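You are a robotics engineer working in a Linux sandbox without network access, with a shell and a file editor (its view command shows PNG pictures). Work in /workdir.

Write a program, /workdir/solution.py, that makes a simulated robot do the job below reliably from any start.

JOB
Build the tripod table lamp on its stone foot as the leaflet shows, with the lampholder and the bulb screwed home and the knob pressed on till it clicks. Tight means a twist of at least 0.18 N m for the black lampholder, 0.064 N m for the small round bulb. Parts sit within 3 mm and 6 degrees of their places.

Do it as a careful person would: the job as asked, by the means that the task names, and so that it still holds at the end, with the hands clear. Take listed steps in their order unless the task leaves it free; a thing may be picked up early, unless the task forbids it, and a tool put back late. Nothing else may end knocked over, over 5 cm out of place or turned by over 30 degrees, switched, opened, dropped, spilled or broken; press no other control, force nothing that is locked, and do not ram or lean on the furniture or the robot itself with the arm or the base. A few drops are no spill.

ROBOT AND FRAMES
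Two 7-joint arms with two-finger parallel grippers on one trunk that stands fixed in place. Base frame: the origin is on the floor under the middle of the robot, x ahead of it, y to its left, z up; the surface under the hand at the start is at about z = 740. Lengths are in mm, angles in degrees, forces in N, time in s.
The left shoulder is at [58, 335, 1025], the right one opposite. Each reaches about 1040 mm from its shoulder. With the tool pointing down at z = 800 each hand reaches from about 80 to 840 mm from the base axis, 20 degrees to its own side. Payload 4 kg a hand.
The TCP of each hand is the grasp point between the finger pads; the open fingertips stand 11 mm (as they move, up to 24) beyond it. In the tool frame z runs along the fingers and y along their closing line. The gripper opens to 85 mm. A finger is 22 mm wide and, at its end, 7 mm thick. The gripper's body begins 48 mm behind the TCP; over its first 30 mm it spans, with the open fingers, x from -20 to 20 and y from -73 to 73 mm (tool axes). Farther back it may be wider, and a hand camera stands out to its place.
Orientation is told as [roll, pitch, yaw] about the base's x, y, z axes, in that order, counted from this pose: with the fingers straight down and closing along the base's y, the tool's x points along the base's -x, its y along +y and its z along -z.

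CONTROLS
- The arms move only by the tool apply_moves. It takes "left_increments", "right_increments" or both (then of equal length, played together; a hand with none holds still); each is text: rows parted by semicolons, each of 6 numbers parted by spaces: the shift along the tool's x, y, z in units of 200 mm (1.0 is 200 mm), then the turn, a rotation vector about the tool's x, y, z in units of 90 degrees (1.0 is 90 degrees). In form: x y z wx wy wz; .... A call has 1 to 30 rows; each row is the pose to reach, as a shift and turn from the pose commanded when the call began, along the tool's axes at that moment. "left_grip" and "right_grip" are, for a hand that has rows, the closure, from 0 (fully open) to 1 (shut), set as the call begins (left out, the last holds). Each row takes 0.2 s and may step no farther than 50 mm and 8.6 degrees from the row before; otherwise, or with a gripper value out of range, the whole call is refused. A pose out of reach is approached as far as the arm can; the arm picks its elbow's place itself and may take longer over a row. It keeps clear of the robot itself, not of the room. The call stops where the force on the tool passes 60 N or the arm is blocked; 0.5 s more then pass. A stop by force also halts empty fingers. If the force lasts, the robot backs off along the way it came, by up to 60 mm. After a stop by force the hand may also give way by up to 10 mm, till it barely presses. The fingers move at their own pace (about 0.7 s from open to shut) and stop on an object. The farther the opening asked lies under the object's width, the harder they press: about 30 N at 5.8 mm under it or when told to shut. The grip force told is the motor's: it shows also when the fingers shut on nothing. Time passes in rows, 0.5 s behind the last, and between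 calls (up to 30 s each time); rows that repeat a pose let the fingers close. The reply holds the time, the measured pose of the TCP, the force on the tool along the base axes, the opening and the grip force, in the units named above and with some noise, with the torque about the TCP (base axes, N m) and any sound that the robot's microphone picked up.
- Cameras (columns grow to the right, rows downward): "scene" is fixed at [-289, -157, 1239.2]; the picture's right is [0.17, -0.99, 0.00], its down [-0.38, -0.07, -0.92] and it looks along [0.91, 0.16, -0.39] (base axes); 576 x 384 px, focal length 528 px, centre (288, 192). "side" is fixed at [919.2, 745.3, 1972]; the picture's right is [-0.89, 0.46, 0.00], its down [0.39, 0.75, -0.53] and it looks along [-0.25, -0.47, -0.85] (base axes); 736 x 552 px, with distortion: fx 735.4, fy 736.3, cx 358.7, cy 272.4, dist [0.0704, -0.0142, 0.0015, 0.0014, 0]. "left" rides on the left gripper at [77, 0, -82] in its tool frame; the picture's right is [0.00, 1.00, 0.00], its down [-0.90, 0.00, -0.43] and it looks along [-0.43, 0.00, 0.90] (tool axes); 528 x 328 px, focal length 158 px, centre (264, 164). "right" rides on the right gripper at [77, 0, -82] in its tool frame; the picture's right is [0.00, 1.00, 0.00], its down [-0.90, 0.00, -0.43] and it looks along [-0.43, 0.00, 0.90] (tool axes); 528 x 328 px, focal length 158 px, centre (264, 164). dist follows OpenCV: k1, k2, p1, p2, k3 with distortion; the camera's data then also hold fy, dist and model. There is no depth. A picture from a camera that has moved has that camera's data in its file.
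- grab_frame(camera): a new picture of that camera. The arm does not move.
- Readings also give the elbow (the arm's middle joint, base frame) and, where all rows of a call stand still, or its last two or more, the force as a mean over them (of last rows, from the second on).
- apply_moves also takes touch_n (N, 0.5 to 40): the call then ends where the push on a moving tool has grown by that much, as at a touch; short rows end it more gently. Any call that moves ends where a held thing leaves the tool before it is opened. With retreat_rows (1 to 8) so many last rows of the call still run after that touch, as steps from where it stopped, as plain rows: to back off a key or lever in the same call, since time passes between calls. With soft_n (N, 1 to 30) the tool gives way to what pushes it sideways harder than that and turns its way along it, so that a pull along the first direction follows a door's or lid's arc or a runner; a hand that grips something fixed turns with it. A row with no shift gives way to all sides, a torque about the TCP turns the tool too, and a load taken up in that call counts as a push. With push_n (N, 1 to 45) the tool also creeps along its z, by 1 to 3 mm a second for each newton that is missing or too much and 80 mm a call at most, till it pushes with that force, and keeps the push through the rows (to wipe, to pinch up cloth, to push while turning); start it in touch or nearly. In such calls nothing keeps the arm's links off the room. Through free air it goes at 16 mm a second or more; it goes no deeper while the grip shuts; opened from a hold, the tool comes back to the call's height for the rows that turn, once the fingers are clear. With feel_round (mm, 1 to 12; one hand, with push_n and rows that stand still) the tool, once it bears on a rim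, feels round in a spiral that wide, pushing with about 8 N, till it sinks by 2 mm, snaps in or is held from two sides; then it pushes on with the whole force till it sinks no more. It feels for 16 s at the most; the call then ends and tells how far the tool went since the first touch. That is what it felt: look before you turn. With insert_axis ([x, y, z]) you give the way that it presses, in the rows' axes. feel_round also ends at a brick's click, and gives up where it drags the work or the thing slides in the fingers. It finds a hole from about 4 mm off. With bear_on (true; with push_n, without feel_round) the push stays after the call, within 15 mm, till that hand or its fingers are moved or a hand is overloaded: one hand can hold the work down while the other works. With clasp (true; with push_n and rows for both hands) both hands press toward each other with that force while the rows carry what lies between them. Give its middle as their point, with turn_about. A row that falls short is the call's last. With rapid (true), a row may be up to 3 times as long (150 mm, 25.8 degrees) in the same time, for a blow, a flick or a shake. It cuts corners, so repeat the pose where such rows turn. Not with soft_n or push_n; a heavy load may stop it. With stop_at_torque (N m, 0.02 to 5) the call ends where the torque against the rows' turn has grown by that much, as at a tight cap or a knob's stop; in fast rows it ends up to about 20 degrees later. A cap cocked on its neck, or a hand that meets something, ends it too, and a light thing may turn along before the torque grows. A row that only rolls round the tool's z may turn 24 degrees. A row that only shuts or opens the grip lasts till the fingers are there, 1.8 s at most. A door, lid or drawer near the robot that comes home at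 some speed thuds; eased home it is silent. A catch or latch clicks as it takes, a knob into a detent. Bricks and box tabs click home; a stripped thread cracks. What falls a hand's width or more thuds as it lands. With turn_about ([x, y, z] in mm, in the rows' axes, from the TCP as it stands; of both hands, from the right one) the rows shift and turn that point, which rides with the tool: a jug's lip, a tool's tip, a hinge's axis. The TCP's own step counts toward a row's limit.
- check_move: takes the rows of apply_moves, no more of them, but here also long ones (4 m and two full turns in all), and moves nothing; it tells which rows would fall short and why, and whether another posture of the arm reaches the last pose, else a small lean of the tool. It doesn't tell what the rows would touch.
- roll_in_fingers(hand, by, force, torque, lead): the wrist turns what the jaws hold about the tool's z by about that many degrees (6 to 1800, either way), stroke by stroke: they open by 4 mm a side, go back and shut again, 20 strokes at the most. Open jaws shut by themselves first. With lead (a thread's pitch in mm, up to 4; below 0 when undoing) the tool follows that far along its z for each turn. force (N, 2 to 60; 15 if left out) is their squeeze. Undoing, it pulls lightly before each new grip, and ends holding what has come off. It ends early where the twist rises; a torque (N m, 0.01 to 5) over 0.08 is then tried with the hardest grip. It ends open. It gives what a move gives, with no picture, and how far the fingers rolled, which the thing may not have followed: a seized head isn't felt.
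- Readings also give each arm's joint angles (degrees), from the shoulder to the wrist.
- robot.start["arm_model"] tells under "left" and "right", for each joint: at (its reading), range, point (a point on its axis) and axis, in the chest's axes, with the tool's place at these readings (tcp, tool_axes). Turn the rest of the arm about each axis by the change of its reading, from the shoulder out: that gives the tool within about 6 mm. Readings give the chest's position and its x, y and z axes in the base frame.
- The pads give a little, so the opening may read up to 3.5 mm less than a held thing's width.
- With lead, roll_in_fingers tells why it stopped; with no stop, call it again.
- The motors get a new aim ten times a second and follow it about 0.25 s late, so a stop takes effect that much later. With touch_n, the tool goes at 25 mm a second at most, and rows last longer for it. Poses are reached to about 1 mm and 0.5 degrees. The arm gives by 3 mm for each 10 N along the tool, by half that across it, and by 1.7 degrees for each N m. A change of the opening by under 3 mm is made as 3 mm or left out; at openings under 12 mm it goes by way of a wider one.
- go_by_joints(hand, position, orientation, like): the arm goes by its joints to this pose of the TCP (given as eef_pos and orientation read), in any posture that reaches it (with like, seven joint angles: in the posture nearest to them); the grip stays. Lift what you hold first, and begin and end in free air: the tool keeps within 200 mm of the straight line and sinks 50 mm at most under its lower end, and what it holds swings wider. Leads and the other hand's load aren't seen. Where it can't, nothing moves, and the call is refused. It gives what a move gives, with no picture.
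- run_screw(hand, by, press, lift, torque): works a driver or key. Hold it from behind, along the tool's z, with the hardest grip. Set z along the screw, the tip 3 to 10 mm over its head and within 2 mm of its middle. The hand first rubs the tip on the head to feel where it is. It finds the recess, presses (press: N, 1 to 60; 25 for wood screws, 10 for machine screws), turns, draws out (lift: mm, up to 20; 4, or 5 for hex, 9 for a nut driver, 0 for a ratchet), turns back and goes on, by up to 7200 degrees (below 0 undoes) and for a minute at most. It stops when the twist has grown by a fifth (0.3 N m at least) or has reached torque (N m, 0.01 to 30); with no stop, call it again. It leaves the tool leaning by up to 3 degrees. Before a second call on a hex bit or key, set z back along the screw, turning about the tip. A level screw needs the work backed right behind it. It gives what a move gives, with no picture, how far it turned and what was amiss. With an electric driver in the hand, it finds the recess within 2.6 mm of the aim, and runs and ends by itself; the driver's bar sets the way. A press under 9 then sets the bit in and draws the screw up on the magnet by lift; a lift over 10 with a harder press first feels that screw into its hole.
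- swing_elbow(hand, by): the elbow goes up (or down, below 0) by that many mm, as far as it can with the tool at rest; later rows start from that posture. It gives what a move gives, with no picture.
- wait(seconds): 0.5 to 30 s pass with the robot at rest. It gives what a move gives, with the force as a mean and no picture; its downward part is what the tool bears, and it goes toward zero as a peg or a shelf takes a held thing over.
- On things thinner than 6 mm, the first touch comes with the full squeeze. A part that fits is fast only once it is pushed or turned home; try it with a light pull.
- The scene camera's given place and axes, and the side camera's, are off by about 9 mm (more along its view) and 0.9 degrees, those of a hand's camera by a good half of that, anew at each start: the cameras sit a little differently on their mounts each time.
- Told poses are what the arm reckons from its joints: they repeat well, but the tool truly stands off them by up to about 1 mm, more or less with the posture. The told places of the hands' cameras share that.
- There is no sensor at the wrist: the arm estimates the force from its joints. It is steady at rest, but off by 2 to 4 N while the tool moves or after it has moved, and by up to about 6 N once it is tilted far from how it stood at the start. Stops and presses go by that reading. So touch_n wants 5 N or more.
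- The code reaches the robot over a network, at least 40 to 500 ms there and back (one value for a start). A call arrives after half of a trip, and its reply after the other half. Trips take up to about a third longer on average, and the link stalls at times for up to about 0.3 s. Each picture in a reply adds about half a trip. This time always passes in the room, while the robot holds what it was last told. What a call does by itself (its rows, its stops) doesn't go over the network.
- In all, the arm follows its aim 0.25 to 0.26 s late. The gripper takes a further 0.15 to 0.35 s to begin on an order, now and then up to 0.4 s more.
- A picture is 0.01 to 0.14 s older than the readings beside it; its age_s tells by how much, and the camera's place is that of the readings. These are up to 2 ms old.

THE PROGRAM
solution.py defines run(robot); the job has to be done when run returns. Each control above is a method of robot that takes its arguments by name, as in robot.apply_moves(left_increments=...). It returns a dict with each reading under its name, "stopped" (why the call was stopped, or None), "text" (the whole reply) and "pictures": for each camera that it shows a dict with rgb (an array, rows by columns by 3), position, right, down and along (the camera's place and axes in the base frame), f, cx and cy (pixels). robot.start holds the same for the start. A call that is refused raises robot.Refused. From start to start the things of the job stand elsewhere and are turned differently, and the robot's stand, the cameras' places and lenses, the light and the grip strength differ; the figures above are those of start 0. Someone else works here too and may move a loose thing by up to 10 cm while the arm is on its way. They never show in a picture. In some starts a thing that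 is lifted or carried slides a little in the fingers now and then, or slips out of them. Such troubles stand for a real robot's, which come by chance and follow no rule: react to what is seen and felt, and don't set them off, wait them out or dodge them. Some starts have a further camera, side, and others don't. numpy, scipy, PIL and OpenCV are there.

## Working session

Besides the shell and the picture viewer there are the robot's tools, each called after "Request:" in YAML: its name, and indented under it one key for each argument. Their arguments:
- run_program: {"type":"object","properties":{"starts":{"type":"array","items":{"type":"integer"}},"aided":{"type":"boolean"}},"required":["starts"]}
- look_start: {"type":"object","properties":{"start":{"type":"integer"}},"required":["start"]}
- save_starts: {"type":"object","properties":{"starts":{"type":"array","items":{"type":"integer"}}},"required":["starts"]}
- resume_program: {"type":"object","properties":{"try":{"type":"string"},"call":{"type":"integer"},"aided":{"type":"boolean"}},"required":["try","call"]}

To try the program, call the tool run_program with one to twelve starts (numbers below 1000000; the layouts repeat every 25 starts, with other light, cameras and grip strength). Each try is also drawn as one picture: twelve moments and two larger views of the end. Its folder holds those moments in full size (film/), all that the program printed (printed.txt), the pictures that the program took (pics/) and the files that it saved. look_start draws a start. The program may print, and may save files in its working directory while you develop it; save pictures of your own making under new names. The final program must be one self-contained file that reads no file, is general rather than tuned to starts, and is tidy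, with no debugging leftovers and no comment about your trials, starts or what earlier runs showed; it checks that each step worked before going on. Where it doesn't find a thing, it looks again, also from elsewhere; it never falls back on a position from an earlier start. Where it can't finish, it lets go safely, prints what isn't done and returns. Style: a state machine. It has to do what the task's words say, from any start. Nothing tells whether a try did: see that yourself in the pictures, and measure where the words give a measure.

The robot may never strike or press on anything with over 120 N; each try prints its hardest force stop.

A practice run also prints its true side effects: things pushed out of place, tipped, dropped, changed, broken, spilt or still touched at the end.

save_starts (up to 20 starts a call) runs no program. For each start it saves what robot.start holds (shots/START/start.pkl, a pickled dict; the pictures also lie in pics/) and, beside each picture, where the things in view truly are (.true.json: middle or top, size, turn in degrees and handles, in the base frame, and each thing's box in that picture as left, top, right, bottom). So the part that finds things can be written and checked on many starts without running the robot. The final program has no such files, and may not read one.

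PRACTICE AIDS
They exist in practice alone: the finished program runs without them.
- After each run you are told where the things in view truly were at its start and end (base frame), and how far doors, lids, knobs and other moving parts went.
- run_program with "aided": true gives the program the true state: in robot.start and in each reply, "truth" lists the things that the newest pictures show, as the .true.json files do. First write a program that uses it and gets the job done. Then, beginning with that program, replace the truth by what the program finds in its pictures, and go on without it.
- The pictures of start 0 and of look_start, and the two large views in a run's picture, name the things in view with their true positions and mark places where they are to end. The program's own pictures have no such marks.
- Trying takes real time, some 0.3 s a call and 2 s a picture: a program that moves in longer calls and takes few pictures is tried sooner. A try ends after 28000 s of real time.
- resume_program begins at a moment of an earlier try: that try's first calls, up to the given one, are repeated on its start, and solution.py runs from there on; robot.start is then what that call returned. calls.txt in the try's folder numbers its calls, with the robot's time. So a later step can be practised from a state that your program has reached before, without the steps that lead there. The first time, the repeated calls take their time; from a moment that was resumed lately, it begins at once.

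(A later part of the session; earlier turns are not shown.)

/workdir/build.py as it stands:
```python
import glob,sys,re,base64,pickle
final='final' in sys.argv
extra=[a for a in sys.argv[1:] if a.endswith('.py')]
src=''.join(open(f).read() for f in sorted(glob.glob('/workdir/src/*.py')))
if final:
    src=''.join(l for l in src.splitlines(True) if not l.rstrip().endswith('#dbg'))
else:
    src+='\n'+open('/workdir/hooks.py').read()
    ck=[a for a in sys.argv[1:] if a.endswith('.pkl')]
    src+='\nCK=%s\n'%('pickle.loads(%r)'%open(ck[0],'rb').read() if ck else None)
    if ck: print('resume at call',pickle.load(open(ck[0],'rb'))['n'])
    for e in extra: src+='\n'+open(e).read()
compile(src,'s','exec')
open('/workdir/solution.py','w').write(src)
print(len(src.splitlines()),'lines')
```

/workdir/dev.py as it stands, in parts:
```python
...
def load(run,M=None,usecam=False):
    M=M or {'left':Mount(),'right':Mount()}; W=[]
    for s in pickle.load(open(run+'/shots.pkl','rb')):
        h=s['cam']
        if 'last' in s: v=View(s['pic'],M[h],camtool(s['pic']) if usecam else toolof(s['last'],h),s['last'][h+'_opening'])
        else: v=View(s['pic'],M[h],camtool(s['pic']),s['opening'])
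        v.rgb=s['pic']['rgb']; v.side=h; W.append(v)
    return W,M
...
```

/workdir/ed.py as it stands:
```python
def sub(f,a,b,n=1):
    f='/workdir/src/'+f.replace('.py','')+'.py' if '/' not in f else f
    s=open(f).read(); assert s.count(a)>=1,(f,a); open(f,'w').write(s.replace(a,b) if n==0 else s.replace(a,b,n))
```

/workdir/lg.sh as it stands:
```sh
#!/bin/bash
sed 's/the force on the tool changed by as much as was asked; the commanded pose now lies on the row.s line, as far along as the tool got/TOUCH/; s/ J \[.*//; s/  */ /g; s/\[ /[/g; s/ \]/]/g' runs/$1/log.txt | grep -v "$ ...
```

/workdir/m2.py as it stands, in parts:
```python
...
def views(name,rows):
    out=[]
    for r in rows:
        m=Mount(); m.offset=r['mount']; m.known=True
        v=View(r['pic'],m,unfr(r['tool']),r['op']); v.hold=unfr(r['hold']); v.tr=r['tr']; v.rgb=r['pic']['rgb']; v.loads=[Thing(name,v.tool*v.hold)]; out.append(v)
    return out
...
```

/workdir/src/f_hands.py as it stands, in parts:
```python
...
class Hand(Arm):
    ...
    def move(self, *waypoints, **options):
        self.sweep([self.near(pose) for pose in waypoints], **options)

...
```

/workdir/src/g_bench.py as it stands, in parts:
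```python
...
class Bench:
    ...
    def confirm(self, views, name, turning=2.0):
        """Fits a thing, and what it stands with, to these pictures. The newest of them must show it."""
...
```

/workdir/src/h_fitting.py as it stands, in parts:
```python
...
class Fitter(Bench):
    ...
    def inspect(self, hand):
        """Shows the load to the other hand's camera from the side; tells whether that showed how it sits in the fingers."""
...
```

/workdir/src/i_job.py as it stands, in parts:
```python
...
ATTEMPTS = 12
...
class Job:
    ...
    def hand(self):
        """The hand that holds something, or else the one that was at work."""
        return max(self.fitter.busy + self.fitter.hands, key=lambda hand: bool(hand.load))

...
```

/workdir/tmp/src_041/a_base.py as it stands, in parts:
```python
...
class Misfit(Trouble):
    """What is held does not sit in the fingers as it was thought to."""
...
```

```bash
cd /workdir && ./lg.sh 041_start274 "offset\|confirm\|settle" 170 | awk '/===== leg 3/{f=1} /retrieve/{if(f){print;exit}} f'; ./lg.sh 041_start259 "offset\|confirm\|settle" 170 | awk '/===== leg 3/{f=1} /===== collar/{f=0} f';  for k in bead sleeve cover tube; do python3 q27.py $k 037 040 041 2>&1 | grep -v Warn; done
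```

```text
[420|38] ===== leg 3 right 25.00 180.00 -13.67
[434|40] grasp leg 3 op 10.10 off [-0.8 -0.06 0.66] [-0. -0.07 -0.24]
[437|41] track leg 3 [-0.2 0.3] turn [0. -0.1] under [-0.17 -0.16 -0.31] margin 0.0 
[457|43] track end on [-2.07 0.97] -3.00 8.05
[457|43] TROUBLE the leg 3 has slid in the fingers
[525|50] mount left [-0.36 -1.75 1.16 0.44 -0.43 -0.02 -0.35]
[546|51] inspect 0.81 [-0.43 0.03] 0.29
[548|52] track leg 3 [-0.2 0.4] turn [0. -0.1] under [-0.34 -0. -0.3] margin 0.0 
[570|54] track end on [1.7 -3.5] -2.10 7.05
[570|54] TROUBLE the leg 3 has slid in the fingers
[588|55] inspect 0.80 [-0.12 0.67] -0.03
[590|56] track leg 3 [0.1 -0.1] turn [0. 0.] under [0.1 0. 0.1] margin 0.0 
[613|58] track end on [0.47 -1.88] -2.10 5.78
[613|58] TROUBLE the leg 3 has slid in the fingers
[630|59] inspect 0.71 [0.13 -0.7] 0.05
[632|60] track leg 3 [0. 0.] turn [0. 0.] under [0. 0. 0.] margin 0.0 
[632|60] retrieve leg 3 to None [484.13 -370.36 742.53] lean 25 pick None put -0.20 width 10 worth -54.74
[420|39] ===== leg 3 right 7.00 180.00 -21.00
[432|41] grasp leg 3 op 9.90 off [0.28 -0.03 0.11] [0.01 0.03 -0.09]
[435|42] track leg 3 [-0.1 0.1] turn [0. 0.] under [-0.09 -0.04 -0.11] margin 0.0 
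[458|44] track end on [-2.52 -2.38] -4.10 6.17
[458|44] TROUBLE the leg 3 has slid in the fingers
[478|45] inspect 0.95 [0.16 -0.5] 0.15
[480|46] track leg 3 [0.4 -0.4] turn [0. -0.1] under [0.24 -0. 0.46] margin 0.0 
[507|48] track end on [-3.38 1.83] -4.18 7.72
[507|48] TROUBLE the leg 3 has slid in the fingers
[527|49] inspect 0.94 [-1.72 4.93] 3.60
[529|50] track leg 3 [-0.12 0.12] turn [0. 0.1] under [0.05 0. -0.18] margin 0.0 
[556|52] track hidden
[568|52] try leg 3 level 8.7 off [0.13 0.01] F [-1.7 -0.4 2.2]
[573|53] check leg 3 [0.06 0. 0.02] [0. 0.57 -0.01] 0.00 0
[608|58] examine leg 3 2.27 [653.91 -113.05 804.45] lean 0.0 axis [0. 0. 1.]
[608|58] ends [161.66 99.75]
[608|58] seated leg 3 foot [-0.22 -0.05 -0.55] 0.00
040_start241 bead tries  2 in [0.72 0.48] [(0.9, -0.7), (0.7, -0.3)]
041_start260 bead tries  8 in [1.53 0.66] [(0.2, 0.4), (0.4, 0.5), (0.4, 0.5), (0.4, 0.4)]
041_start264 bead tries  4 NOT [1.34 0.39] [(0.2, 0.5), (0.3, 0.4), (0.7, 0.2), (0.5, 0.5)]
041_start271 bead tries  2 in [0.38 0.63] [(0.2, 0.5), (0.5, 0.4)]
first-try 22 [ 0.2  -0.01] [0.25 0.24]
0 3 -0.22798811136842909 0.9718268661561612 [0.88 0.59 0.43 0.07]
1 3 -0.5341348441956787 0.9988573701121284 [0.88 0.59 0.53 0.2 ]
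  c = cov(x, y, rowvar, dtype=dtype)
  c *= np.true_divide(1, fact)
  c *= np.true_divide(1, fact)
041_start257 eeve tries  2 in [0.92 0.75] [(-0.1, 0.5), (0.0, 0.3)]
first-try 24 [ 0.25 -0.04] [0.3  0.35]
0 1 nan nan [ 0.92  0.75 -0.1   0.5 ]
1 1 nan nan [0.92 0.75 0.   0.3 ]
040_start238 over tries  3 in [-0.96 -0.3 ] [(-0.1, 0.1), (-0.4, -0.2), (-0.2, 0.2)]
040_start241 over tries  2 in [0.17 0.11] [(-0.3, 0.4), (-0.4, 0.4)]
041_start257 over tries  3 in [-0.5  0.7] [(-0.2, 0.1), (-0.2, 0.3), (-0.3, 0.0)]
041_start265 over tries  3 in [-1.3  -0.18] [(-0.2, 0.1), (-0.4, 0.4), (-0.2, 0.6)]
041_start267 over tries  2 in [0.49 0.25] [(-0.3, -0.3), (-0.3, -0.2)]
041_start274 over tries  2 in [ 0.09 -0.37] [(-0.1, -0.1), (-0.0, -0.5)]
first-try 19 [-0.29  0.05] [0.2  0.36]
0 6 -0.48481818562303436 0.033393835144037126 [-0.33  0.03 -0.2   0.05]
1 6 0.39287838427066896 0.47646207358479353 [-0.33  0.03 -0.28  0.03]
037_start219 tube tries  2 in [0.74 0.29] [(0.5, 0.6), (0.7, 0.6)]
037_start223 tube tries  2 in [-0.2   0.03] [(0.8, -1.3), (0.6, 0.0)]
040_start227 tube tries  2 in [0.28 0.13] [(2.5, -0.5), (0.5, -0.2)]
040_start230 tube tries  2 in [0.26 0.24] [(0.2, 0.5), (0.2, 0.6)]
040_start238 tube tries  2 in [ 0.52 -0.18] [(1.8, -1.6), (0.6, 0.0)]
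040_start243 tube tries  5 in [ 0.07 -1.11] [(0.4, -1.2), (0.5, 0.4), (0.1, 0.6), (0.5, 0.5)]
041_start250 tube tries  2 in [ 0.94 -0.12] [(0.5, -0.4), (0.1, -0.1)]
041_start251 tube tries  2 in [ 0.63 -0.03] [(1.0, -0.5), (0.3, 0.6)]
041_start257 tube tries  4 in [0.19 0.75] [(0.8, 0.6), (1.2, 1.1), (1.3, 1.1), (1.0, 1.2)]
041_start259 tube tries  2 in [0.91 0.21] [(1.5, 1.0), (0.1, -0.2)]
041_start274 tube tries  2 in [-0.05  0.43] [(0.7, -0.1), (0.5, 0.5)]
first-try 13 [ 0.55 -0.18] [1.06 0.44]
0 11 0.12790920051181545 0.6504708372802437 [ 0.39  0.06  0.97 -0.26]
1 11 -0.4523654923952832 0.3233712379032566 [0.39 0.06 0.48 0.3 ]
```

```bash
cd /workdir && python3 - <<'E'
from ed import sub
sub('f_hands','''        self.held_at, self.slid = 0.0, False

''','''        self.held_at, self.slid, self.misses = 0.0, False, 0

''')
sub('f_hands','''        self.held_at, self.slid = self.opening, False
''','''        self.held_at, self.slid, self.misses = self.opening, False, 0
''')
sub('f_hands','''        if end_on and margin > 5:
''','''        if end_on and margin > (12 if self.slid else 5):
''')
sub('h_fitting','''        self.confirm(views, base)
        hand.move(*[''','''        self.confirm(views[-1:] if hand.misses % 2 else views, base)
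        hand.move(*[''')
sub('h_fitting','''        """Brings the part over its place, and takes a fresh bearing on that and on the part."""''',
'''        """Brings the part over its place, and takes a fresh bearing on both; after a miss, by the closest picture alone."""''')
sub('h_fitting','''                offsets = []
        raise Misfit(''','''                offsets = []
        hand.misses += 1
        raise Misfit(''')
sub('i_job','''        stubborn = self.failures >= ATTEMPTS
        if isinstance(self.trouble, Misfit):
            stubborn |= hand.load.kind == "leg" and not self.fitter.inspect(hand) or self.failures % 3 == 0
''','''        stubborn = self.failures >= ATTEMPTS or hand.misses >= MISSES
        if isinstance(self.trouble, Misfit) and hand.load.kind == "leg":
            stubborn |= not self.fitter.inspect(hand)
''')
sub('i_job','''ATTEMPTS = 12
''','''ATTEMPTS, MISSES = 12, 3
''')
E
cat x8.py; ls runs/041_start257/ck_*leg1* runs/041_start274/ck_*leg3* runs/040_start243/ck_*bulb* runs/040_start247/ck_*shade*; python3 build.py x8.py runs/041_start257/$(cd runs/041_start257; ls ck_*_choose_leg1.pkl | head -1)
```

```text
_chk=Job.check
def _check(s):
    nxt=_chk(s)
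    if STOP_AFTER and STOP_AFTER not in s.to_do: return None
    return nxt
_check.__name__='check'; Job.check=_check
STOP_AFTER=CK and CK['plain']['to_do'][0]
runs/040_start243/ck_1018_choose_bulb.pkl
runs/040_start243/ck_1043_insert_bulb.pkl
runs/040_start243/ck_1048_fasten_bulb.pkl
runs/040_start243/ck_542_choose_bulb.pkl
runs/040_start243/ck_570_insert_bulb.pkl
runs/040_start243/ck_628_recover_bulb.pkl
runs/040_start243/ck_637_insert_bulb.pkl
runs/040_start243/ck_730_recover_bulb.pkl
runs/040_start243/ck_741_insert_bulb.pkl
runs/040_start243/ck_870_recover_bulb.pkl
runs/040_start243/ck_879_take_stock_bulb.pkl
runs/040_start243/ck_909_choose_bulb.pkl
runs/040_start243/ck_933_take_stock_bulb.pkl
runs/040_start243/ck_963_choose_bulb.pkl
runs/040_start243/ck_988_take_stock_bulb.pkl
runs/040_start247/ck_689_choose_shade.pkl
runs/040_start247/ck_700_recover_shade.pkl
runs/040_start247/ck_729_choose_shade.pkl
runs/040_start247/ck_741_recover_shade.pkl
runs/040_start247/ck_744_choose_shade.pkl
runs/040_start247/ck_748_recover_shade.pkl
runs/040_start247/ck_780_choose_shade.pkl
runs/040_start247/ck_803_insert_shade.pkl
runs/040_start247/ck_837_fasten_shade.pkl
runs/041_start257/ck_113_choose_leg1.pkl
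runs/041_start257/ck_139_insert_leg1.pkl
runs/041_start257/ck_195_recover_leg1.pkl
runs/041_start257/ck_255_recover_leg1.pkl
runs/041_start257/ck_283_insert_leg1.pkl
runs/041_start257/ck_409_recover_leg1.pkl
runs/041_start257/ck_432_take_stock_leg1.pkl
runs/041_start257/ck_463_choose_leg1.pkl
runs/041_start257/ck_490_insert_leg1.pkl
runs/041_start257/ck_519_take_stock_leg1.pkl
runs/041_start257/ck_547_choose_leg1.pkl
runs/041_start257/ck_573_insert_leg1.pkl
runs/041_start257/ck_656_fasten_leg1.pkl
runs/041_start274/ck_228_choose_leg3.pkl
runs/041_start274/ck_252_recover_leg3.pkl
runs/041_start274/ck_315_recover_leg3.pkl
runs/041_start274/ck_339_recover_leg3.pkl
runs/041_start274/ck_361_take_stock_leg3.pkl
runs/041_start274/ck_393_choose_leg3.pkl
runs/041_start274/ck_417_take_stock_leg3.pkl
runs/041_start274/ck_449_choose_leg3.pkl
runs/041_start274/ck_480_insert_leg3.pkl
runs/041_start274/ck_495_take_stock_leg3.pkl
runs/041_start274/ck_523_choose_leg3.pkl
runs/041_start274/ck_552_insert_leg3.pkl
runs/041_start274/ck_572_fasten_leg3.pkl
resume at call 113
2663 lines
```

```bash
cd /workdir; ls; wc -l solution.py src/*; head -c 600 solution.py
```

```text
build.py
col.py
dev.py
dry.py
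dry2.py
dry3.py
e1.py
e2.py
e3.py
e30.py
e31.py
e32.py
e33.py
e34.py
e4.py
e40.py
e41.py
e50.py
ed.py
f1.py
f2.py
f3.py
fit0.py
g1.py
g2.py
g3.py
g4.py
g5.py
g6.py
g7.py
g8.py
h1.py
h2.py
h3.py
h4.py
h5.py
h6.py
hooks.py
k1.py
k2.py
k3.py
k4.py
l1.py
l2.py
l3.py
lg.sh
lib0.py
lint.py
m1.py
m2.py
m3.py
m4.py
m5.py
m6.py
m7.py
m8.py
m9.py
mock.py
mont.py
n1.py
n2.py
n3.py
n4.py
n5.py
p1.py
p2.py
pics
q0.py
q1.py
q10.py
q11.py
q12.py
q13.py
q14.py
q15.py
q16.py
q17.py
q18.py
q19.py
q2.py
q20.py
q21.py
q22.py
q23.py
q24.py
q25.py
q26.py
q27.py
q3.py
q4.py
q5.py
q6.py
q7.py
q8.py
q9.py
runs
shots
show.py
sm.py
solution.py
src
start0
tmp
tr.sh
truth.py
x1.py
x10.py
x11.py
x12.py
x2.py
x3.py
x4.py
x5.py
x6.py
x7.py
x8.py
x9.py
  2663 solution.py
   128 src/a_base.py
   417 src/b_shapes.py
   417 src/c_vision.py
   177 src/d_arm.py
   159 src/e_scene.py
   489 src/f_hands.py
   349 src/g_bench.py
   220 src/h_fitting.py
   214 src/i_job.py
  5233 total
"""Builds the tripod table lamp with two arms and their hand cameras.

Lengths are in mm, angles in degrees, forces in N; places are in the base frame.
A tool pose is (position, azimuth, tilt) with a level closing line: the azimuth is
that of the camera's side of the hand, and a tilt above 0 leans the fingers that way.
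"""
import collections
import copy
import itertools
import re

import cv2
import numpy as np
from scipy.spatial import ConvexHull, cKDTree
from scipy.spatial.transform import Rotation

UP = np.array([0.0, 0.0, 1.0])
EYE = np.eye(3)
TABLE_Z = 740.0


class Trouble(Exception):
   
```

Request:
resume_program:
  try: "041_start257"
  call: 113

```text
start 257: the program ran to its end; ended at 317 s after 60 calls; force stops 0; side effects: none; picture: runs/042_start257/film.png
truly, at the start (base frame, mm): stone lamp foot middle [440.0, 386.0, 825.0], turned -87.0 degrees; oak lamp leg middle [244.0, 569.0, 804.0], turned -105.0 degrees; oak lamp leg middle [285.0, 558.0, 804.0], turned -105.0 degrees; oak lamp leg middle [325.0, 547.0, 804.0], turned -105.0 degrees; brass leg collar middle [498.0, 631.0, 748.0], turned 13.0 degrees; walnut bead middle [321.0, 232.0, 766.0], turned -119.0 degrees; brass neck sleeve middle [292.0, 179.0, 766.0], turned -119.0 degrees; brass lamp cup middle [267.0, 415.0, 746.0], turned 23.0 degrees; cream cover sleeve middle [377.0, 200.0, 774.0], turned -119.0 degrees; opal diffuser tube middle [561.0, 525.0, 786.0], turned 42.0 degrees; navy lampshade middle [515.0, 184.0, 787.0], turned 89.0 degrees; black lampholder middle [347.0, 148.0, 775.0], turned -119.0 degrees; small round bulb middle [318.0, 96.0, 779.0], turned -119.0 degrees; black dimmer knob middle [262.0, 127.0, 766.0], turned -119.0 degrees; lamp fittings board middle [320.0, 164.0, 753.0], turned -119.0 degrees; leg rack middle [284.0, 555.0, 751.0], turned -105.0 degrees
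truly, at the end (base frame, mm): stone lamp foot middle [440.0, 386.0, 825.0], turned -87.0 degrees; oak lamp leg middle [470.0, 388.0, 805.0], turned 3.0 degrees; oak lamp leg middle [284.0, 557.0, 804.0], turned -105.0 degrees; oak lamp leg middle [325.0, 546.0, 804.0], turned -105.0 degrees; brass leg collar middle [498.0, 631.0, 748.0], turned 13.0 degrees; walnut bead middle [321.0, 232.0, 766.0], turned -119.0 degrees; brass neck sleeve middle [292.0, 179.0, 766.0], turned -119.0 degrees; brass lamp cup middle [267.0, 415.0, 746.0], turned 23.0 degrees; cream cover sleeve middle [377.0, 200.0, 774.0], turned -119.0 degrees; opal diffuser tube middle [561.0, 525.0, 786.0], turned 42.0 degrees; navy lampshade middle [515.0, 184.0, 787.0], turned 89.0 degrees; black lampholder middle [347.0, 148.0, 775.0], turned -119.0 degrees; small round bulb middle [318.0, 96.0, 779.0], turned -119.0 degrees; black dimmer knob middle [393.0, 383.0, 771.0], turned -57.0 degrees; leg rack middle [284.0, 555.0, 751.0], turned -105.0 degrees; lamp leaflet middle [778.0, 419.0, 873.0], turned -104.0 degrees
```

```bash
cd /workdir; cat runs/042_start257/printed.txt | cut -c1-200 | head -150; cat x8.py
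```

```text
_chk=Job.check
def _check(s):
    nxt=_chk(s)
    if STOP_AFTER and STOP_AFTER not in s.to_do: return None
    return nxt
_check.__name__='check'; Job.check=_check
STOP_AFTER=CK and CK['plain']['to_do'][0]
```

```bash
cd /workdir; cat src/h_fitting.py src/i_job.py
```

```text
# ---------------------------------------------------------------- fitting the parts

KNOB_HEIGHT = 16.0
MEETING = np.array([430.0, 60.0, 1120.0])
TIGHT = "the twist at the wrist rose"


def spiral(way, stretch, pitch=0.95):
    """Offsets to try round an aim, the likeliest first, where the doubt is so many times greater along this bearing."""
    points = np.array([((i + j % 2 / 2) * pitch, j * 0.866 * pitch, 0) for i in range(-9, 10) for j in range(-5, 6)])
    order = np.argsort(np.hypot(points[:, 0] / stretch, points[:, 1]), kind="stable")
    return list(standing(0, 0, 0, way).out(points[order]))


class Fitter(Bench):
    """Takes the parts and puts them together."""

    def __init__(self, robot):
        super().__init__(robot)
        self.rolled = dict.fromkeys(THREADS, 0.0)

    def take(self, name, plan):
        hand = plan.hand

        def grasp():
            return levelled(spun(self.scene[name].frame, plan.spin) * plan.grip, UP * (finger_tip(plan.width) - 6))
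        hand.set_opening(plan.wide)
        self.travel(hand, hand.aloft(grasp()))
        views = [hand.look()]
        self.confirm(views, name)
        self.mind_neighbours(views[0], name)
        self.approach(hand, grasp().shifted(UP * 25))
        views.append(hand.look())
        self.confirm(views, name)
        hand.move(grasp().shifted(UP * 20))
        hand.move(grasp(), step=3, touch_n=8)
        hand.grasp(self.scene[name].at(spun(self.scene[name].frame, plan.spin)), plan.grip, plan.width)

    def shift_foot(self, plan):
        """Carries the foot to its site, just clear of the table, and looks where it has come to stand."""
        hand = plan.hand
        self.take("foot", plan)
        hand.load = None
        hand.rise(10, step=3)
        for frame in plan.path[2:-1]:
            if hand.follow([hand.pose_for(frame.shifted(-UP * 20))], step=8, turn_step=3):
                break
        hand.lower(hand.aim.shifted(-UP * 12), force=12, step=1)
        self.scene.place("foot", standing(*hand.carried.p[:2], TABLE_Z, hand.carried.yaw - plan.spin))
        self.let_go(hand, FOOT.wide)
        self.confirm([self.look_at(hand, self.scene["foot"].frame.p, twist, OVERHEAD) for twist in (-50, 50)], "foot", 10)

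    def let_go(self, hand, opening, rise=45):
        hand.release(opening)
        hand.rise(rise)

    def lay(self, name, plan):
        """Lowers the part till it touches the table, and lets go of it."""
        hand = plan.hand
        self.approach(hand, hand.pose_for(plan.path[0].shifted(UP * 25)))
        hand.lower(hand.pose_for(plan.path[0].shifted(-UP * 15)))
        self.scene.last_seen[name] = plan.path[0]
        self.let_go(hand, plan.wide)

    def tip_out(self, name, hand):
        """Lets go of a leg just over the table with the hand leaning aside, so that it comes to lie flat and not on edge."""
        cloud, paths = self.scene.cloud(), list(berths(self.scene, name, hand, hand.carried.R))[-1][2]
        ways = [(hand.unwound(hand.pose_for(path[0].shifted(UP * 14))), side) for path in paths for side in (1, -1)]
        rooms = [min(min(hand.ease(pose) / 3, clearance(pose, 40, cloud)) for pose in (level, level.rolled(50 * side)))
                 for level, side in ways]
        log("tip out", max(rooms))  #dbg
        if max(rooms, default=0) < 2:
            raise Hopeless("there is no room to turn the %s over" % name)
        level, side = ways[np.argmax(rooms)]
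        self.approach(hand, level)
        self.scene.last_seen[name] = hand.carried
        hand.play([level.rolled(angle * side) for angle in np.linspace(0, 50, 8)])
        hand.release(40)
        clear, angles = level.shifted(UP * 15 - hand.aim.R[:, 2] * 30), np.linspace(slope(hand.aim), 0, 8)
        hand.play([clear.rolled(angle * side) for angle in angles])

    def aim(self, plan):
        """Brings the part over its place, and takes a fresh bearing on both; after a miss, by the closest picture alone."""
        hand, base = plan.hand, plan.base

        def hover():
            return hand.pose_for(self.scene[base].frame * plan.path[-1])
        self.travel(hand, hand.aloft(hover().shifted(-heading(hover().azimuth) * (120 if plan.width > 50 else 60))))
        views = [hand.look()]
        self.confirm(views, base)
        self.mind_neighbours(views[0], base)
        for _ in range(3):
            self.approach(hand, hover())
            views.append(hand.look())
            if hand.track(views[-1], self.scene.standing()) < 1.2:
                break
        self.confirm(views[-1:] if hand.misses % 2 else views, base)
        hand.move(*[hand.pose_for(self.scene[base].frame * frame) for frame in plan.path[:0:-1]], **GENTLY)

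    def probe(self, hand, mouth, depth):
        """Comes down on the mouth, free of the arm's own small errors, and goes on till it touches; gives the level then."""
        force, pace = (5.5, 0.6) if hand.load.kind == "leg" else (7.0, 1.0)
        for above, step in ((10, 3.0), (6, 2.0), (3, 1.5)):
            if hand.lower(hand.pose_for(mouth.shifted(UP * above)), step=step):
                return hand.level
            hand.trim(hand.hold.p)
        for down, step in ((min(depth, 7), pace), (depth - 9, 3.0), (depth, 1.5)):
            goal = hand.pose_for(mouth.shifted(-UP * down))
            if goal.p[2] < hand.aim.p[2] - 0.5 and hand.lower(goal, force if step < 1 else 7.0, step):
                break
        return hand.level

    def insert(self, hand, mouth, gap, tries):
        """Feels the load into a place that lies this gap below its mouth, trying round the aim where it meets a rim."""
        nominal = mouth.p[2] - TABLE_Z
        offsets, rims = [], []
        for _ in range(tries):
            if not offsets:
                offsets, rims = spiral(hand.aim.azimuth, 2.2 if hand.slid else 1.01), [nominal] * 2
                if gap < 6:
                    rims = [self.probe(hand, mouth.shifted(heading(hand.aim.azimuth + 90) * 4.5), 6)] * 2
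                    log("rim", rims[0])  #dbg
                    hand.rise(8, step=3)
            log("offset", offsets[0][:2])  #dbg
            level = self.probe(hand, mouth.shifted(offsets.pop(0)), gap + 6.5)
            log("try", hand.load.name, "level %.1f" % level, "off", (hand.carried.p - mouth.p)[:2], "F", hand.force)  #dbg
            if level < nominal - gap - 4.5:
                hand.rise(nominal + 12 - level, step=4)
                break
            if level < np.median(rims[-3:]) - gap + min(6, 0.45 * gap):
                return
            on_rim = -4 < level - nominal < 10
            touch = (hand.tool, mouth.p[2] - 0.5) if on_rim else None
            rims += [level] if on_rim else []
            hand.rise(max(4.0, nominal + 12 - level), step=4)
            if hand.track(hand.look(), self.scene.standing(), touch) > 1.2:
                offsets = []
        hand.misses += 1
        raise Misfit("the %s does not go in" % hand.load.name)

    def inspect(self, hand):
        """Shows the load to the other hand's camera from the side; tells whether that showed how it sits in the fingers."""
        other, side = self.other(hand), hand.outward
        self.ready(other)
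        place = MEETING * (1, side, 1)
        self.travel(hand, Pose(place, 0, 0))
        self.busy.append(other)
        self.cross(other, Pose(place + (0, -170 * side, 48) - tool_axes(90 * side, 58) @ CAMERA_MOUNT.p, 90 * side, 58))
        for azimuth in (0, -25, 25):
            hand.move(Pose(place, azimuth, 0))
            hand.rest()
            share, slide = slide_from_aside(other.look(), hand.tool, hand.opening, hand.load.at(hand.carried))
            log("inspect", share, slide.p[::2], turn_of(slide.R)[1])  #dbg
            if share > 0.55:
                hand.hold, hand.imprint, hand.slid = slide * hand.hold, None, True
                hand.track(hand.look())
                return True
        return False

    def leave(self, name, plan):
        """Lets go of a part that is in its place, and draws the hand clear."""
        hand, part = plan.hand, PARTS[name]
        self.scene.seat(name, "foot", plan.path[0])
        if part is LEG:
            hand.release(17)
            out = self.scene[name].frame.R[:, 0]
            hand.move(hand.aim.shifted(out * 4 + UP * 12), hand.aim.shifted(out * 10 + UP * 45), step=8)
        else:
            self.let_go(hand, part.wide, 30)

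    def press_knob(self, hand):
        """Presses the knob with the edge of the shut fingers till it clicks."""
        hand.set_opening(0)
        edge = hand.aim.R @ (2 - PAD_HALF, 0, finger_tip(0))
        on_top = Pose(self.scene["knob"].frame.p + UP * KNOB_HEIGHT - edge, hand.aim.azimuth, hand.aim.tilt)
        for step, ahead in ((1.5, 0), (3.0, 2.5), (4.5, 1)):
            pose = on_top.shifted(heading(on_top.azimuth) * ahead)
            hand.move(pose.shifted(UP * 14), pose.shifted(UP * 5), step=5)
            hand.lower(pose.shifted(-UP * 25), force=38, step=step)
            note(hand, "pressed")  #dbg
            hand.move(pose.shifted(UP * 25), step=8)
            if hand.clicked:
                return
        raise Trouble("the knob does not click")

    def screw(self, name, plan):
        """Turns a part that sits on its thread till it is tight."""
        hand, part, (lead, torque) = plan.hand, PARTS[name], THREADS[name]
        expected, rolled = 360 * (part.rest - part.seat) / lead, 0.0
        self.scene.seat(name, "foot", plan.path[0])
        if hand.slid:
            hand.release(part.wide)
            hand.move(levelled(self.scene[name].frame.shifted(UP * (part.rest - part.seat)) * plan.grip), step=2, turn_step=2)
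        hand.load, tight = None, False
        while not tight and rolled < 2 * expected:
            hand.reply = self.robot.roll_in_fingers(hand=hand.side, by=720, force=20, torque=torque, lead=lead)
            rolled += max(1.0, float(re.search(r"fingers rolled: (-?[\d.]+)", hand.reply["text"]).group(1)))
            tight = TIGHT in (hand.reply["stopped"] or "")
            log("rolled", rolled, hand.reply["stopped"], hand.tool.p)  #dbg
        hand.aim = hand.measured()
        self.let_go(hand, max(part.wide, hand.opening))
        hand.reset_aim()
        self.rolled[name] += rolled
        if not tight or self.rolled[name] < 0.5 * expected:
            raise Trouble("the %s has not been screwed home" % name)

    def seen_in_place(self, name, hand):
        """Looks whether the part stands in its place on the lamp."""
        scene = self.scene
        self.travel(hand, hand.aloft(hand.aim))
        views = [hand.look()]
        self.confirm(views, "foot", 6 if name in THREADS else 2)
        thing = scene[name].at(scene[name].frame)
        fit(views, {thing: (1, 1, 1, 2, 2, 2)}, (3, 2, 1.5), scene.standing())
        share, count = support(views, thing, scene.standing())
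        off = scene[name].frame.inverse() * thing.frame
        log("check", name, off.p, turn_of(off.R), share, count)  #dbg
        return share > 0.5 and count >= 15 and norm(off.p) < 3


# ---------------------------------------------------------------- the job

ATTEMPTS, MISSES = 12, 3
POOR = -32.0


class Job:
    """The state machine. Each state is a method that gives the next one; a Trouble leads to `recover`."""

    def __init__(self, robot):
        self.robot, self.fitter = robot, Fitter(robot)
        self.to_do = list(PARTS)
        self.plan = self.trouble = None
        self.surveyed = self.sited = self.tidied = False
        self.failures = self.shifts = 0

    def run(self):
        state = self.survey
        while state:
            TAG[0] = state.__name__ + " " + (self.to_do or [""])[0]  #dbg
            checkpoint(self, state)  #dbg
            try:
                state = state()
            except (Trouble, self.robot.Refused) as trouble:
                log("TROUBLE", trouble)  #dbg
                self.trouble = trouble
                self.failures += ATTEMPTS // 3 if isinstance(trouble, Hopeless) else 1
                state = None if state == self.give_up else self.recover if self.failures < ATTEMPTS + 4 else self.give_up

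    @property
    def scene(self):
        return self.fitter.scene

    @property
    def name(self):
        return self.to_do[0]

    @property
    def hand(self):
        """The hand that holds something, or else the one that was at work."""
        return max(self.fitter.busy + self.fitter.hands, key=lambda hand: bool(hand.load))

    @property
    def fastened(self):
        """Whether the part in turn is one that is screwed or pressed on."""
        return self.name in ("knob", *THREADS)

    def survey(self):
        self.fitter.survey()
        self.surveyed, self.failures = True, 0
        return self.site

    def site(self):
        """Brings the foot to where all the remaining steps can be done, or else the next one, unless it stands there."""
        scene, hands, good_enough = self.scene, self.fitter.hands, -17 - 8 * self.shifts
        site = choose_site(scene, hands, self.to_do, good_enough)
        self.sited = site is scene["foot"].frame
        site = site or choose_site(scene, hands, self.to_do[:1], good_enough)
        if site is None or self.shifts > ATTEMPTS:
            raise Hopeless("there is no place to fit the %s" % self.name)
        if site is scene["foot"].frame:
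            self.shifts = 0
            return self.choose
        self.plan = plan_shift(scene, site, hands)
        if self.fitter.ready(self.plan.hand):
            self.shifts += 1
            self.fitter.shift_foot(self.plan)
        return self.site

    def choose(self):
        """Plans the part's way onto the lamp; or, where it has come to lie badly, to a better place first."""
        scene, hands, ready = self.scene, self.fitter.hands, stands_ready(self.scene, self.name)
        if self.failures >= ATTEMPTS:
            return self.give_up
        plan = plan_part(scene, self.name, hands)
        if not ready or self.failures and not self.tidied and self.name not in scene.riders and (not plan or plan.worth < POOR):
            plan = plan_rest(scene, self.name, hands) or plan
        if not plan and not ready:
            scene.remove(self.name)
            raise Hopeless("there is no getting hold of the %s" % self.name)
        if not plan:
            return self.site
        self.plan = plan
        log("=====", self.name, plan.hand.side, levelled(plan.grip).tilt, levelled(plan.grip).azimuth, plan.worth)  #dbg
        describe(self)  #dbg
        return self.take if self.fitter.ready(plan.hand) else self.choose

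    def take(self):
        hand = self.plan.hand
        self.fitter.take(self.name, self.plan)
        if self.scene.base_of(self.name) == "foot":
            return self.fasten
        self.scene.remove(self.name)
        hand.rise(30, step=6)
        hand.track(hand.look())
        return self.carry

    def carry(self):
        if self.plan.base:
            self.fitter.aim(self.plan)
            return self.insert
        if PARTS[self.name] is LEG and self.plan.path[0].lean > 100:
            self.fitter.tip_out(self.name, self.plan.hand)
        else:
            self.fitter.lay(self.name, self.plan)
        return self.take_stock

    def insert(self):
        part, plan = PARTS[self.name], self.plan
        mouth, rest = (part.mouth, part.rest) if plan.base == "foot" else (SHAPES[plan.base].height, plan.path[0].p[2])
        place = self.scene[plan.base].frame * plan.path[0]
        plan.hand.clicked = False
        self.fitter.insert(plan.hand, place.shifted(UP * (mouth - plan.path[0].p[2])), mouth - rest, min(8 + 5 * self.failures, 26))
        if plan.base == "foot":
            return self.fasten
        self.scene.last_seen[self.name] = place
        self.fitter.let_go(plan.hand, plan.wide)
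        return self.take_stock

    def take_stock(self):
        """Looks how a part has come to rest that was put down to be taken afresh."""
        self.failures, self.tidied = self.failures + 1, True
        self.fitter.seek(self.plan.hand, self.name)
        return self.choose

    def fasten(self):
        if self.name in THREADS:
            self.fitter.screw(self.name, self.plan)
        else:
            self.fitter.leave(self.name, self.plan)
        if self.name == "knob":
            self.fitter.press_knob(self.plan.hand)
        return self.check

    def check(self):
        if not self.fitter.seen_in_place(self.name, self.plan.hand) and not self.fastened:
            self.scene.remove(self.name)
            self.fitter.seek(self.plan.hand, self.name)
            if self.scene.base_of(self.name) != "foot":
                raise Trouble("the %s has not stayed in its place" % self.name)
        self.to_do.pop(0)
        self.failures, self.tidied = 0, False
        return self.finish if not self.to_do else self.choose if self.sited else self.site

    def recover(self):
        """Gets the hand clear, and notes what has fallen or been moved."""
        scene, hand = self.scene, self.hand
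        hand.rest(1.0)
        if hand.load and hand.emptied:
            scene.last_seen[self.name], hand.load, self.tidied = hand.carried, None, False
            self.fitter.fallen.add(self.name)
        if self.plan and hand is self.plan.hand and not hand.load:
            hand.set_opening(max(hand.opening, self.plan.wide))
        if "fell short" in str(self.trouble) or "blocked" in str(self.trouble):
            hand.reset_aim()
            hand.straighten()
        else:
            hand.rise(30)
        if not hand.load and self.failures >= ATTEMPTS:
            return self.give_up
        return self.look_again if self.surveyed else self.survey

    def look_again(self):
        """Finds what is not where it was, and takes the work up where it stands."""
        scene, hand = self.scene, self.hand
        moved = getattr(self.trouble, "name", None)
        if moved in PARTS:
            scene.remove(moved)
        elif moved:
            self.fitter.search(hand, moved)
            self.sited &= moved != "foot"
        for name in self.to_do[bool(hand.load):]:
            if name not in scene.things and self.failures < ATTEMPTS:
                self.fitter.seek(hand, name)
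        if hand.load:
            return self.replan
        if scene.base_of(self.name) == "foot" and not self.fastened:
            return self.check
        return self.choose if self.sited or not stands_ready(scene, self.name) else self.site

    def replan(self):
        """Finds a new way for the part in the fingers: onto the lamp or, if that keeps failing, down to be taken afresh."""
        scene, name, hand = self.scene, self.name, self.hand
        stubborn = self.failures >= ATTEMPTS or hand.misses >= MISSES
        if isinstance(self.trouble, Misfit) and hand.load.kind == "leg":
            stubborn |= not self.fitter.inspect(hand)
        grip, ways = hand.hold.inverse(), [way for way in berths(scene, name, hand, hand.carried.R) if not (stubborn and way[1])]
        plan = self.plan.base == "foot" and not stubborn and plan_put(scene, name, hand, grip)
        plan = plan or plan_down(scene, self.plan._replace(grip=grip), name, ways, fixed=True)
        if not plan:
            raise Hopeless("there is no way to put the %s down" % name)
        self.plan = plan
        describe(self)  #dbg
        return self.carry

    def finish(self):
        for hand in self.fitter.busy:
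            self.fitter.cross(hand, hand.parked())
        print("The lamp is built.")

    def give_up(self):
        print("Not done: %s (%s)." % (", ".join(self.to_do), self.trouble))
        hand = self.hand
        if hand.load:
            hand.lower(hand.aim.at_height(TABLE_Z), step=4)
            self.fitter.let_go(hand, self.plan.wide)
        for hand in self.fitter.busy:
            self.fitter.cross(hand, hand.parked())


def run(robot):
    Job(robot).run()
```

```bash
cd /workdir; ls runs/042_start257 runs/042_start257/pics | head -40; cat lg.sh; cat runs/042_start257/calls.txt | tail -65 | cut -c1-170
```

```text
runs/042_start257:
calls.txt
ck_115_choose_leg1.pkl
ck_141_insert_leg1.pkl
ck_168_fasten_leg1.pkl
film
film.png
log.txt
pics
printed.txt
shots.pkl
solution.py
trace.txt

runs/042_start257/pics:
139_left.json
139_left.png
146_left.json
146_left.png
151_left.json
151_left.png
158_left.json
158_left.png
163_left.json
163_left.png
169_left.json
169_left.png
177_left.json
177_left.png
185_left.json
185_left.png
192_left.json
192_left.png
204_left.json
204_left.png
#!/bin/bash
sed 's/the force on the tool changed by as much as was asked; the commanded pose now lies on the row.s line, as far along as the tool got/TOUCH/; s/ J \[.*//; s/  */ /g; s/\[ /[/g; s/ \]/]/g' runs/$1/log.txt | grep -v "${2:-zzzz}" | cut -c1-${3:-200}
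109 228.1 s apply_moves
110 229.5 s apply_moves
111 230.4 s apply_moves
112 231.5 s wait
113 231.5 s grab_frame
114 232.6 s wait
115 233.7 s wait
116 234.9 s apply_moves
117 237.2 s apply_moves
118 238.0 s apply_moves
119 239.0 s wait
120 239.1 s grab_frame
121 243.8 s apply_moves
122 245.5 s apply_moves
123 246.6 s wait
124 246.6 s grab_frame
125 247.5 s apply_moves
126 249.5 s apply_moves
127 250.8 s apply_moves
128 251.9 s wait
129 253.4 s apply_moves
130 254.5 s wait
131 254.5 s grab_frame
132 257.7 s apply_moves
133 262.0 s apply_moves
134 263.0 s wait
135 263.1 s grab_frame
136 264.2 s apply_moves
137 270.7 s apply_moves
138 274.3 s apply_moves
139 275.3 s wait
140 275.4 s grab_frame
141 277.6 s apply_moves
142 278.3 s apply_moves
143 279.5 s apply_moves
144 280.4 s apply_moves
145 283.2 s apply_moves
146 284.6 s apply_moves
147 285.6 s wait
148 285.7 s grab_frame
149 286.6 s apply_moves
150 287.7 s apply_moves
151 288.7 s apply_moves
152 291.7 s apply_moves
153 293.0 s apply_moves
154 294.1 s wait
155 294.1 s grab_frame
156 295.1 s apply_moves
157 296.0 s apply_moves
158 297.2 s apply_moves
159 300.0 s apply_moves
160 301.4 s apply_moves
161 302.4 s wait
162 302.4 s grab_frame
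163 303.4 s apply_moves
164 304.3 s apply_moves
165 305.5 s apply_moves
166 309.4 s apply_moves
167 310.4 s apply_moves
168 312.0 s apply_moves
169 313.2 s apply_moves
170 315.1 s apply_moves
171 316.3 s apply_moves
172 317.3 s wait
173 317.4 s grab_frame
```

```bash
cd /workdir; ./lg.sh 042_start257 | tail -50; python3 build.py x8.py runs/041_start274/ck_228_choose_leg3.pkl
```

```text
[130|0] ===== leg 1 left -15.00 0.00 -14.41
[133|1] confirm rack [0.12 -0.7 0.] -0.36 0.94 156
[133|1] confirm leg 1 [0.12 -0.13 0.] 0.96 29
[137|2] confirm rack [0.32 -0.58 0.] 0.01 0.89 153
[137|2] confirm leg 1 [0.21 0.09 0.] 0.86 29
[141|2] grasp leg 1 op 9.90 off [-0.08 0.07 0.02] [-0.01 -0.13 -0.06]
[143|3] track leg 1 [-0.37 0.25] turn [0. 0.35] under [-0.06 -0.21 0.04] margin 0.0 
[152|4] confirm foot [1.61 1.21 0.] 0.11 0.96 131
[163|5] track leg 1 [0.1 -0.15] turn [0. -0.25] under [-0.33 -0.02 -0.] margin 0.0 
[163|5] confirm foot [-0.19 -0.2 0.] 0.23 0.85 91
[165|5] offset [0. 0.]
[169|5] try leg 1 level 21.4 off [0.47 0.03] F [0.8 1.8 0.4]
[171|6] track leg 1 [-0.73 2.3] turn [0. 2.75] under [3.74 0.21 -0.59] margin 2.8 
[171|6] offset [-0.95 -0.06]
[175|6] try leg 1 level 21.4 off [-0.62 -0.13] F [2.2 1. 1.9]
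[177|7] track leg 1 [0. -0.13] turn [0. 0.15] under [0.31 0.02 0.19] margin 0.0 
[177|7] offset [0.95 0.06]
[181|7] try leg 1 level 21.3 off [0.68 -0.43] F [1.6 1.2 0.5]
[184|8] track leg 1 [-0.65 0.25] turn [0. 0.52] under [0.27 0.02 0.18] margin -0.4 
[184|8] offset [-0.43 -0.85]
[191|8] try leg 1 level 7.2 off [-0.72 -1.36] F [1.8 0.1 0.8]
[194|9] confirm foot [-0.06 -0.17 0.] 0.24 0.90 129
[194|9] check leg 1 [0.04 -0.51 0.1] [-0.53 0.26 -1.08] 1.00 29
[194|9] END ['leg 2', 'leg 3', 'collar', 'bead', 'sleeve', 'cup', 'holder', 'cover', 'bulb', 'tube', 'shade']
resume at call 228
2663 lines
```

Request:
resume_program:
  try: "041_start274"
  call: 228

```text
start 274: the program ran to its end; ended at 743 s after 144 calls; force stops 0; side effects: none; picture: runs/043_start274/film.png
truly, at the start (base frame, mm): stone lamp foot middle [632.0, -235.0, 825.0], turned 48.0 degrees; oak lamp leg middle [606.0, 68.0, 804.0], turned -137.0 degrees; oak lamp leg middle [635.0, 37.0, 804.0], turned -137.0 degrees; oak lamp leg middle [664.0, 6.0, 804.0], turned -137.0 degrees; brass leg collar middle [560.0, -89.0, 748.0], turned -9.0 degrees; walnut bead middle [468.0, -133.0, 766.0], turned -137.0 degrees; brass neck sleeve middle [424.0, -174.0, 766.0], turned -137.0 degrees; brass lamp cup middle [751.0, -29.0, 746.0], turned 4.0 degrees; cream cover sleeve middle [512.0, -180.0, 774.0], turned -137.0 degrees; opal diffuser tube middle [835.0, 120.0, 786.0], turned -88.0 degrees; navy lampshade middle [647.0, -498.0, 787.0], turned 17.0 degrees; black lampholder middle [468.0, -221.0, 775.0], turned -137.0 degrees; small round bulb middle [424.0, -262.0, 779.0], turned -137.0 degrees; black dimmer knob middle [381.0, -215.0, 766.0], turned -137.0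 degrees; lamp fittings board middle [446.0, -197.0, 753.0], turned -137.0 degrees; leg rack middle [633.0, 35.0, 751.0], turned -137.0 degrees
truly, at the end (base frame, mm): stone lamp foot middle [632.0, -236.0, 825.0], turned 103.0 degrees; oak lamp leg middle [602.0, -242.0, 805.0], turned -167.0 degrees; oak lamp leg middle [641.0, -207.0, 805.0], turned 73.0 degrees; oak lamp leg middle [652.0, -258.0, 805.0], turned -47.0 degrees; brass leg collar middle [560.0, -89.0, 748.0], turned -9.0 degrees; walnut bead middle [468.0, -133.0, 766.0], turned -137.0 degrees; brass neck sleeve middle [424.0, -174.0, 766.0], turned -137.0 degrees; brass lamp cup middle [751.0, -29.0, 746.0], turned 4.0 degrees; cream cover sleeve middle [512.0, -180.0, 774.0], turned -137.0 degrees; opal diffuser tube middle [835.0, 120.0, 786.0], turned -88.0 degrees; navy lampshade middle [647.0, -498.0, 787.0], turned 17.0 degrees; black lampholder middle [468.0, -221.0, 775.0], turned -137.0 degrees; small round bulb middle [424.0, -262.0, 779.0], turned -137.0 degrees; black dimmer knob middle [678.0, -225.0, 771.0], turned 12.0 degrees; lamp leaflet middle [915.0, -223.0, 873.0], turned -134.0 degrees; lamp fittings board middle [446.0, -197.0, 753.0], turned -137.0 degrees
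```

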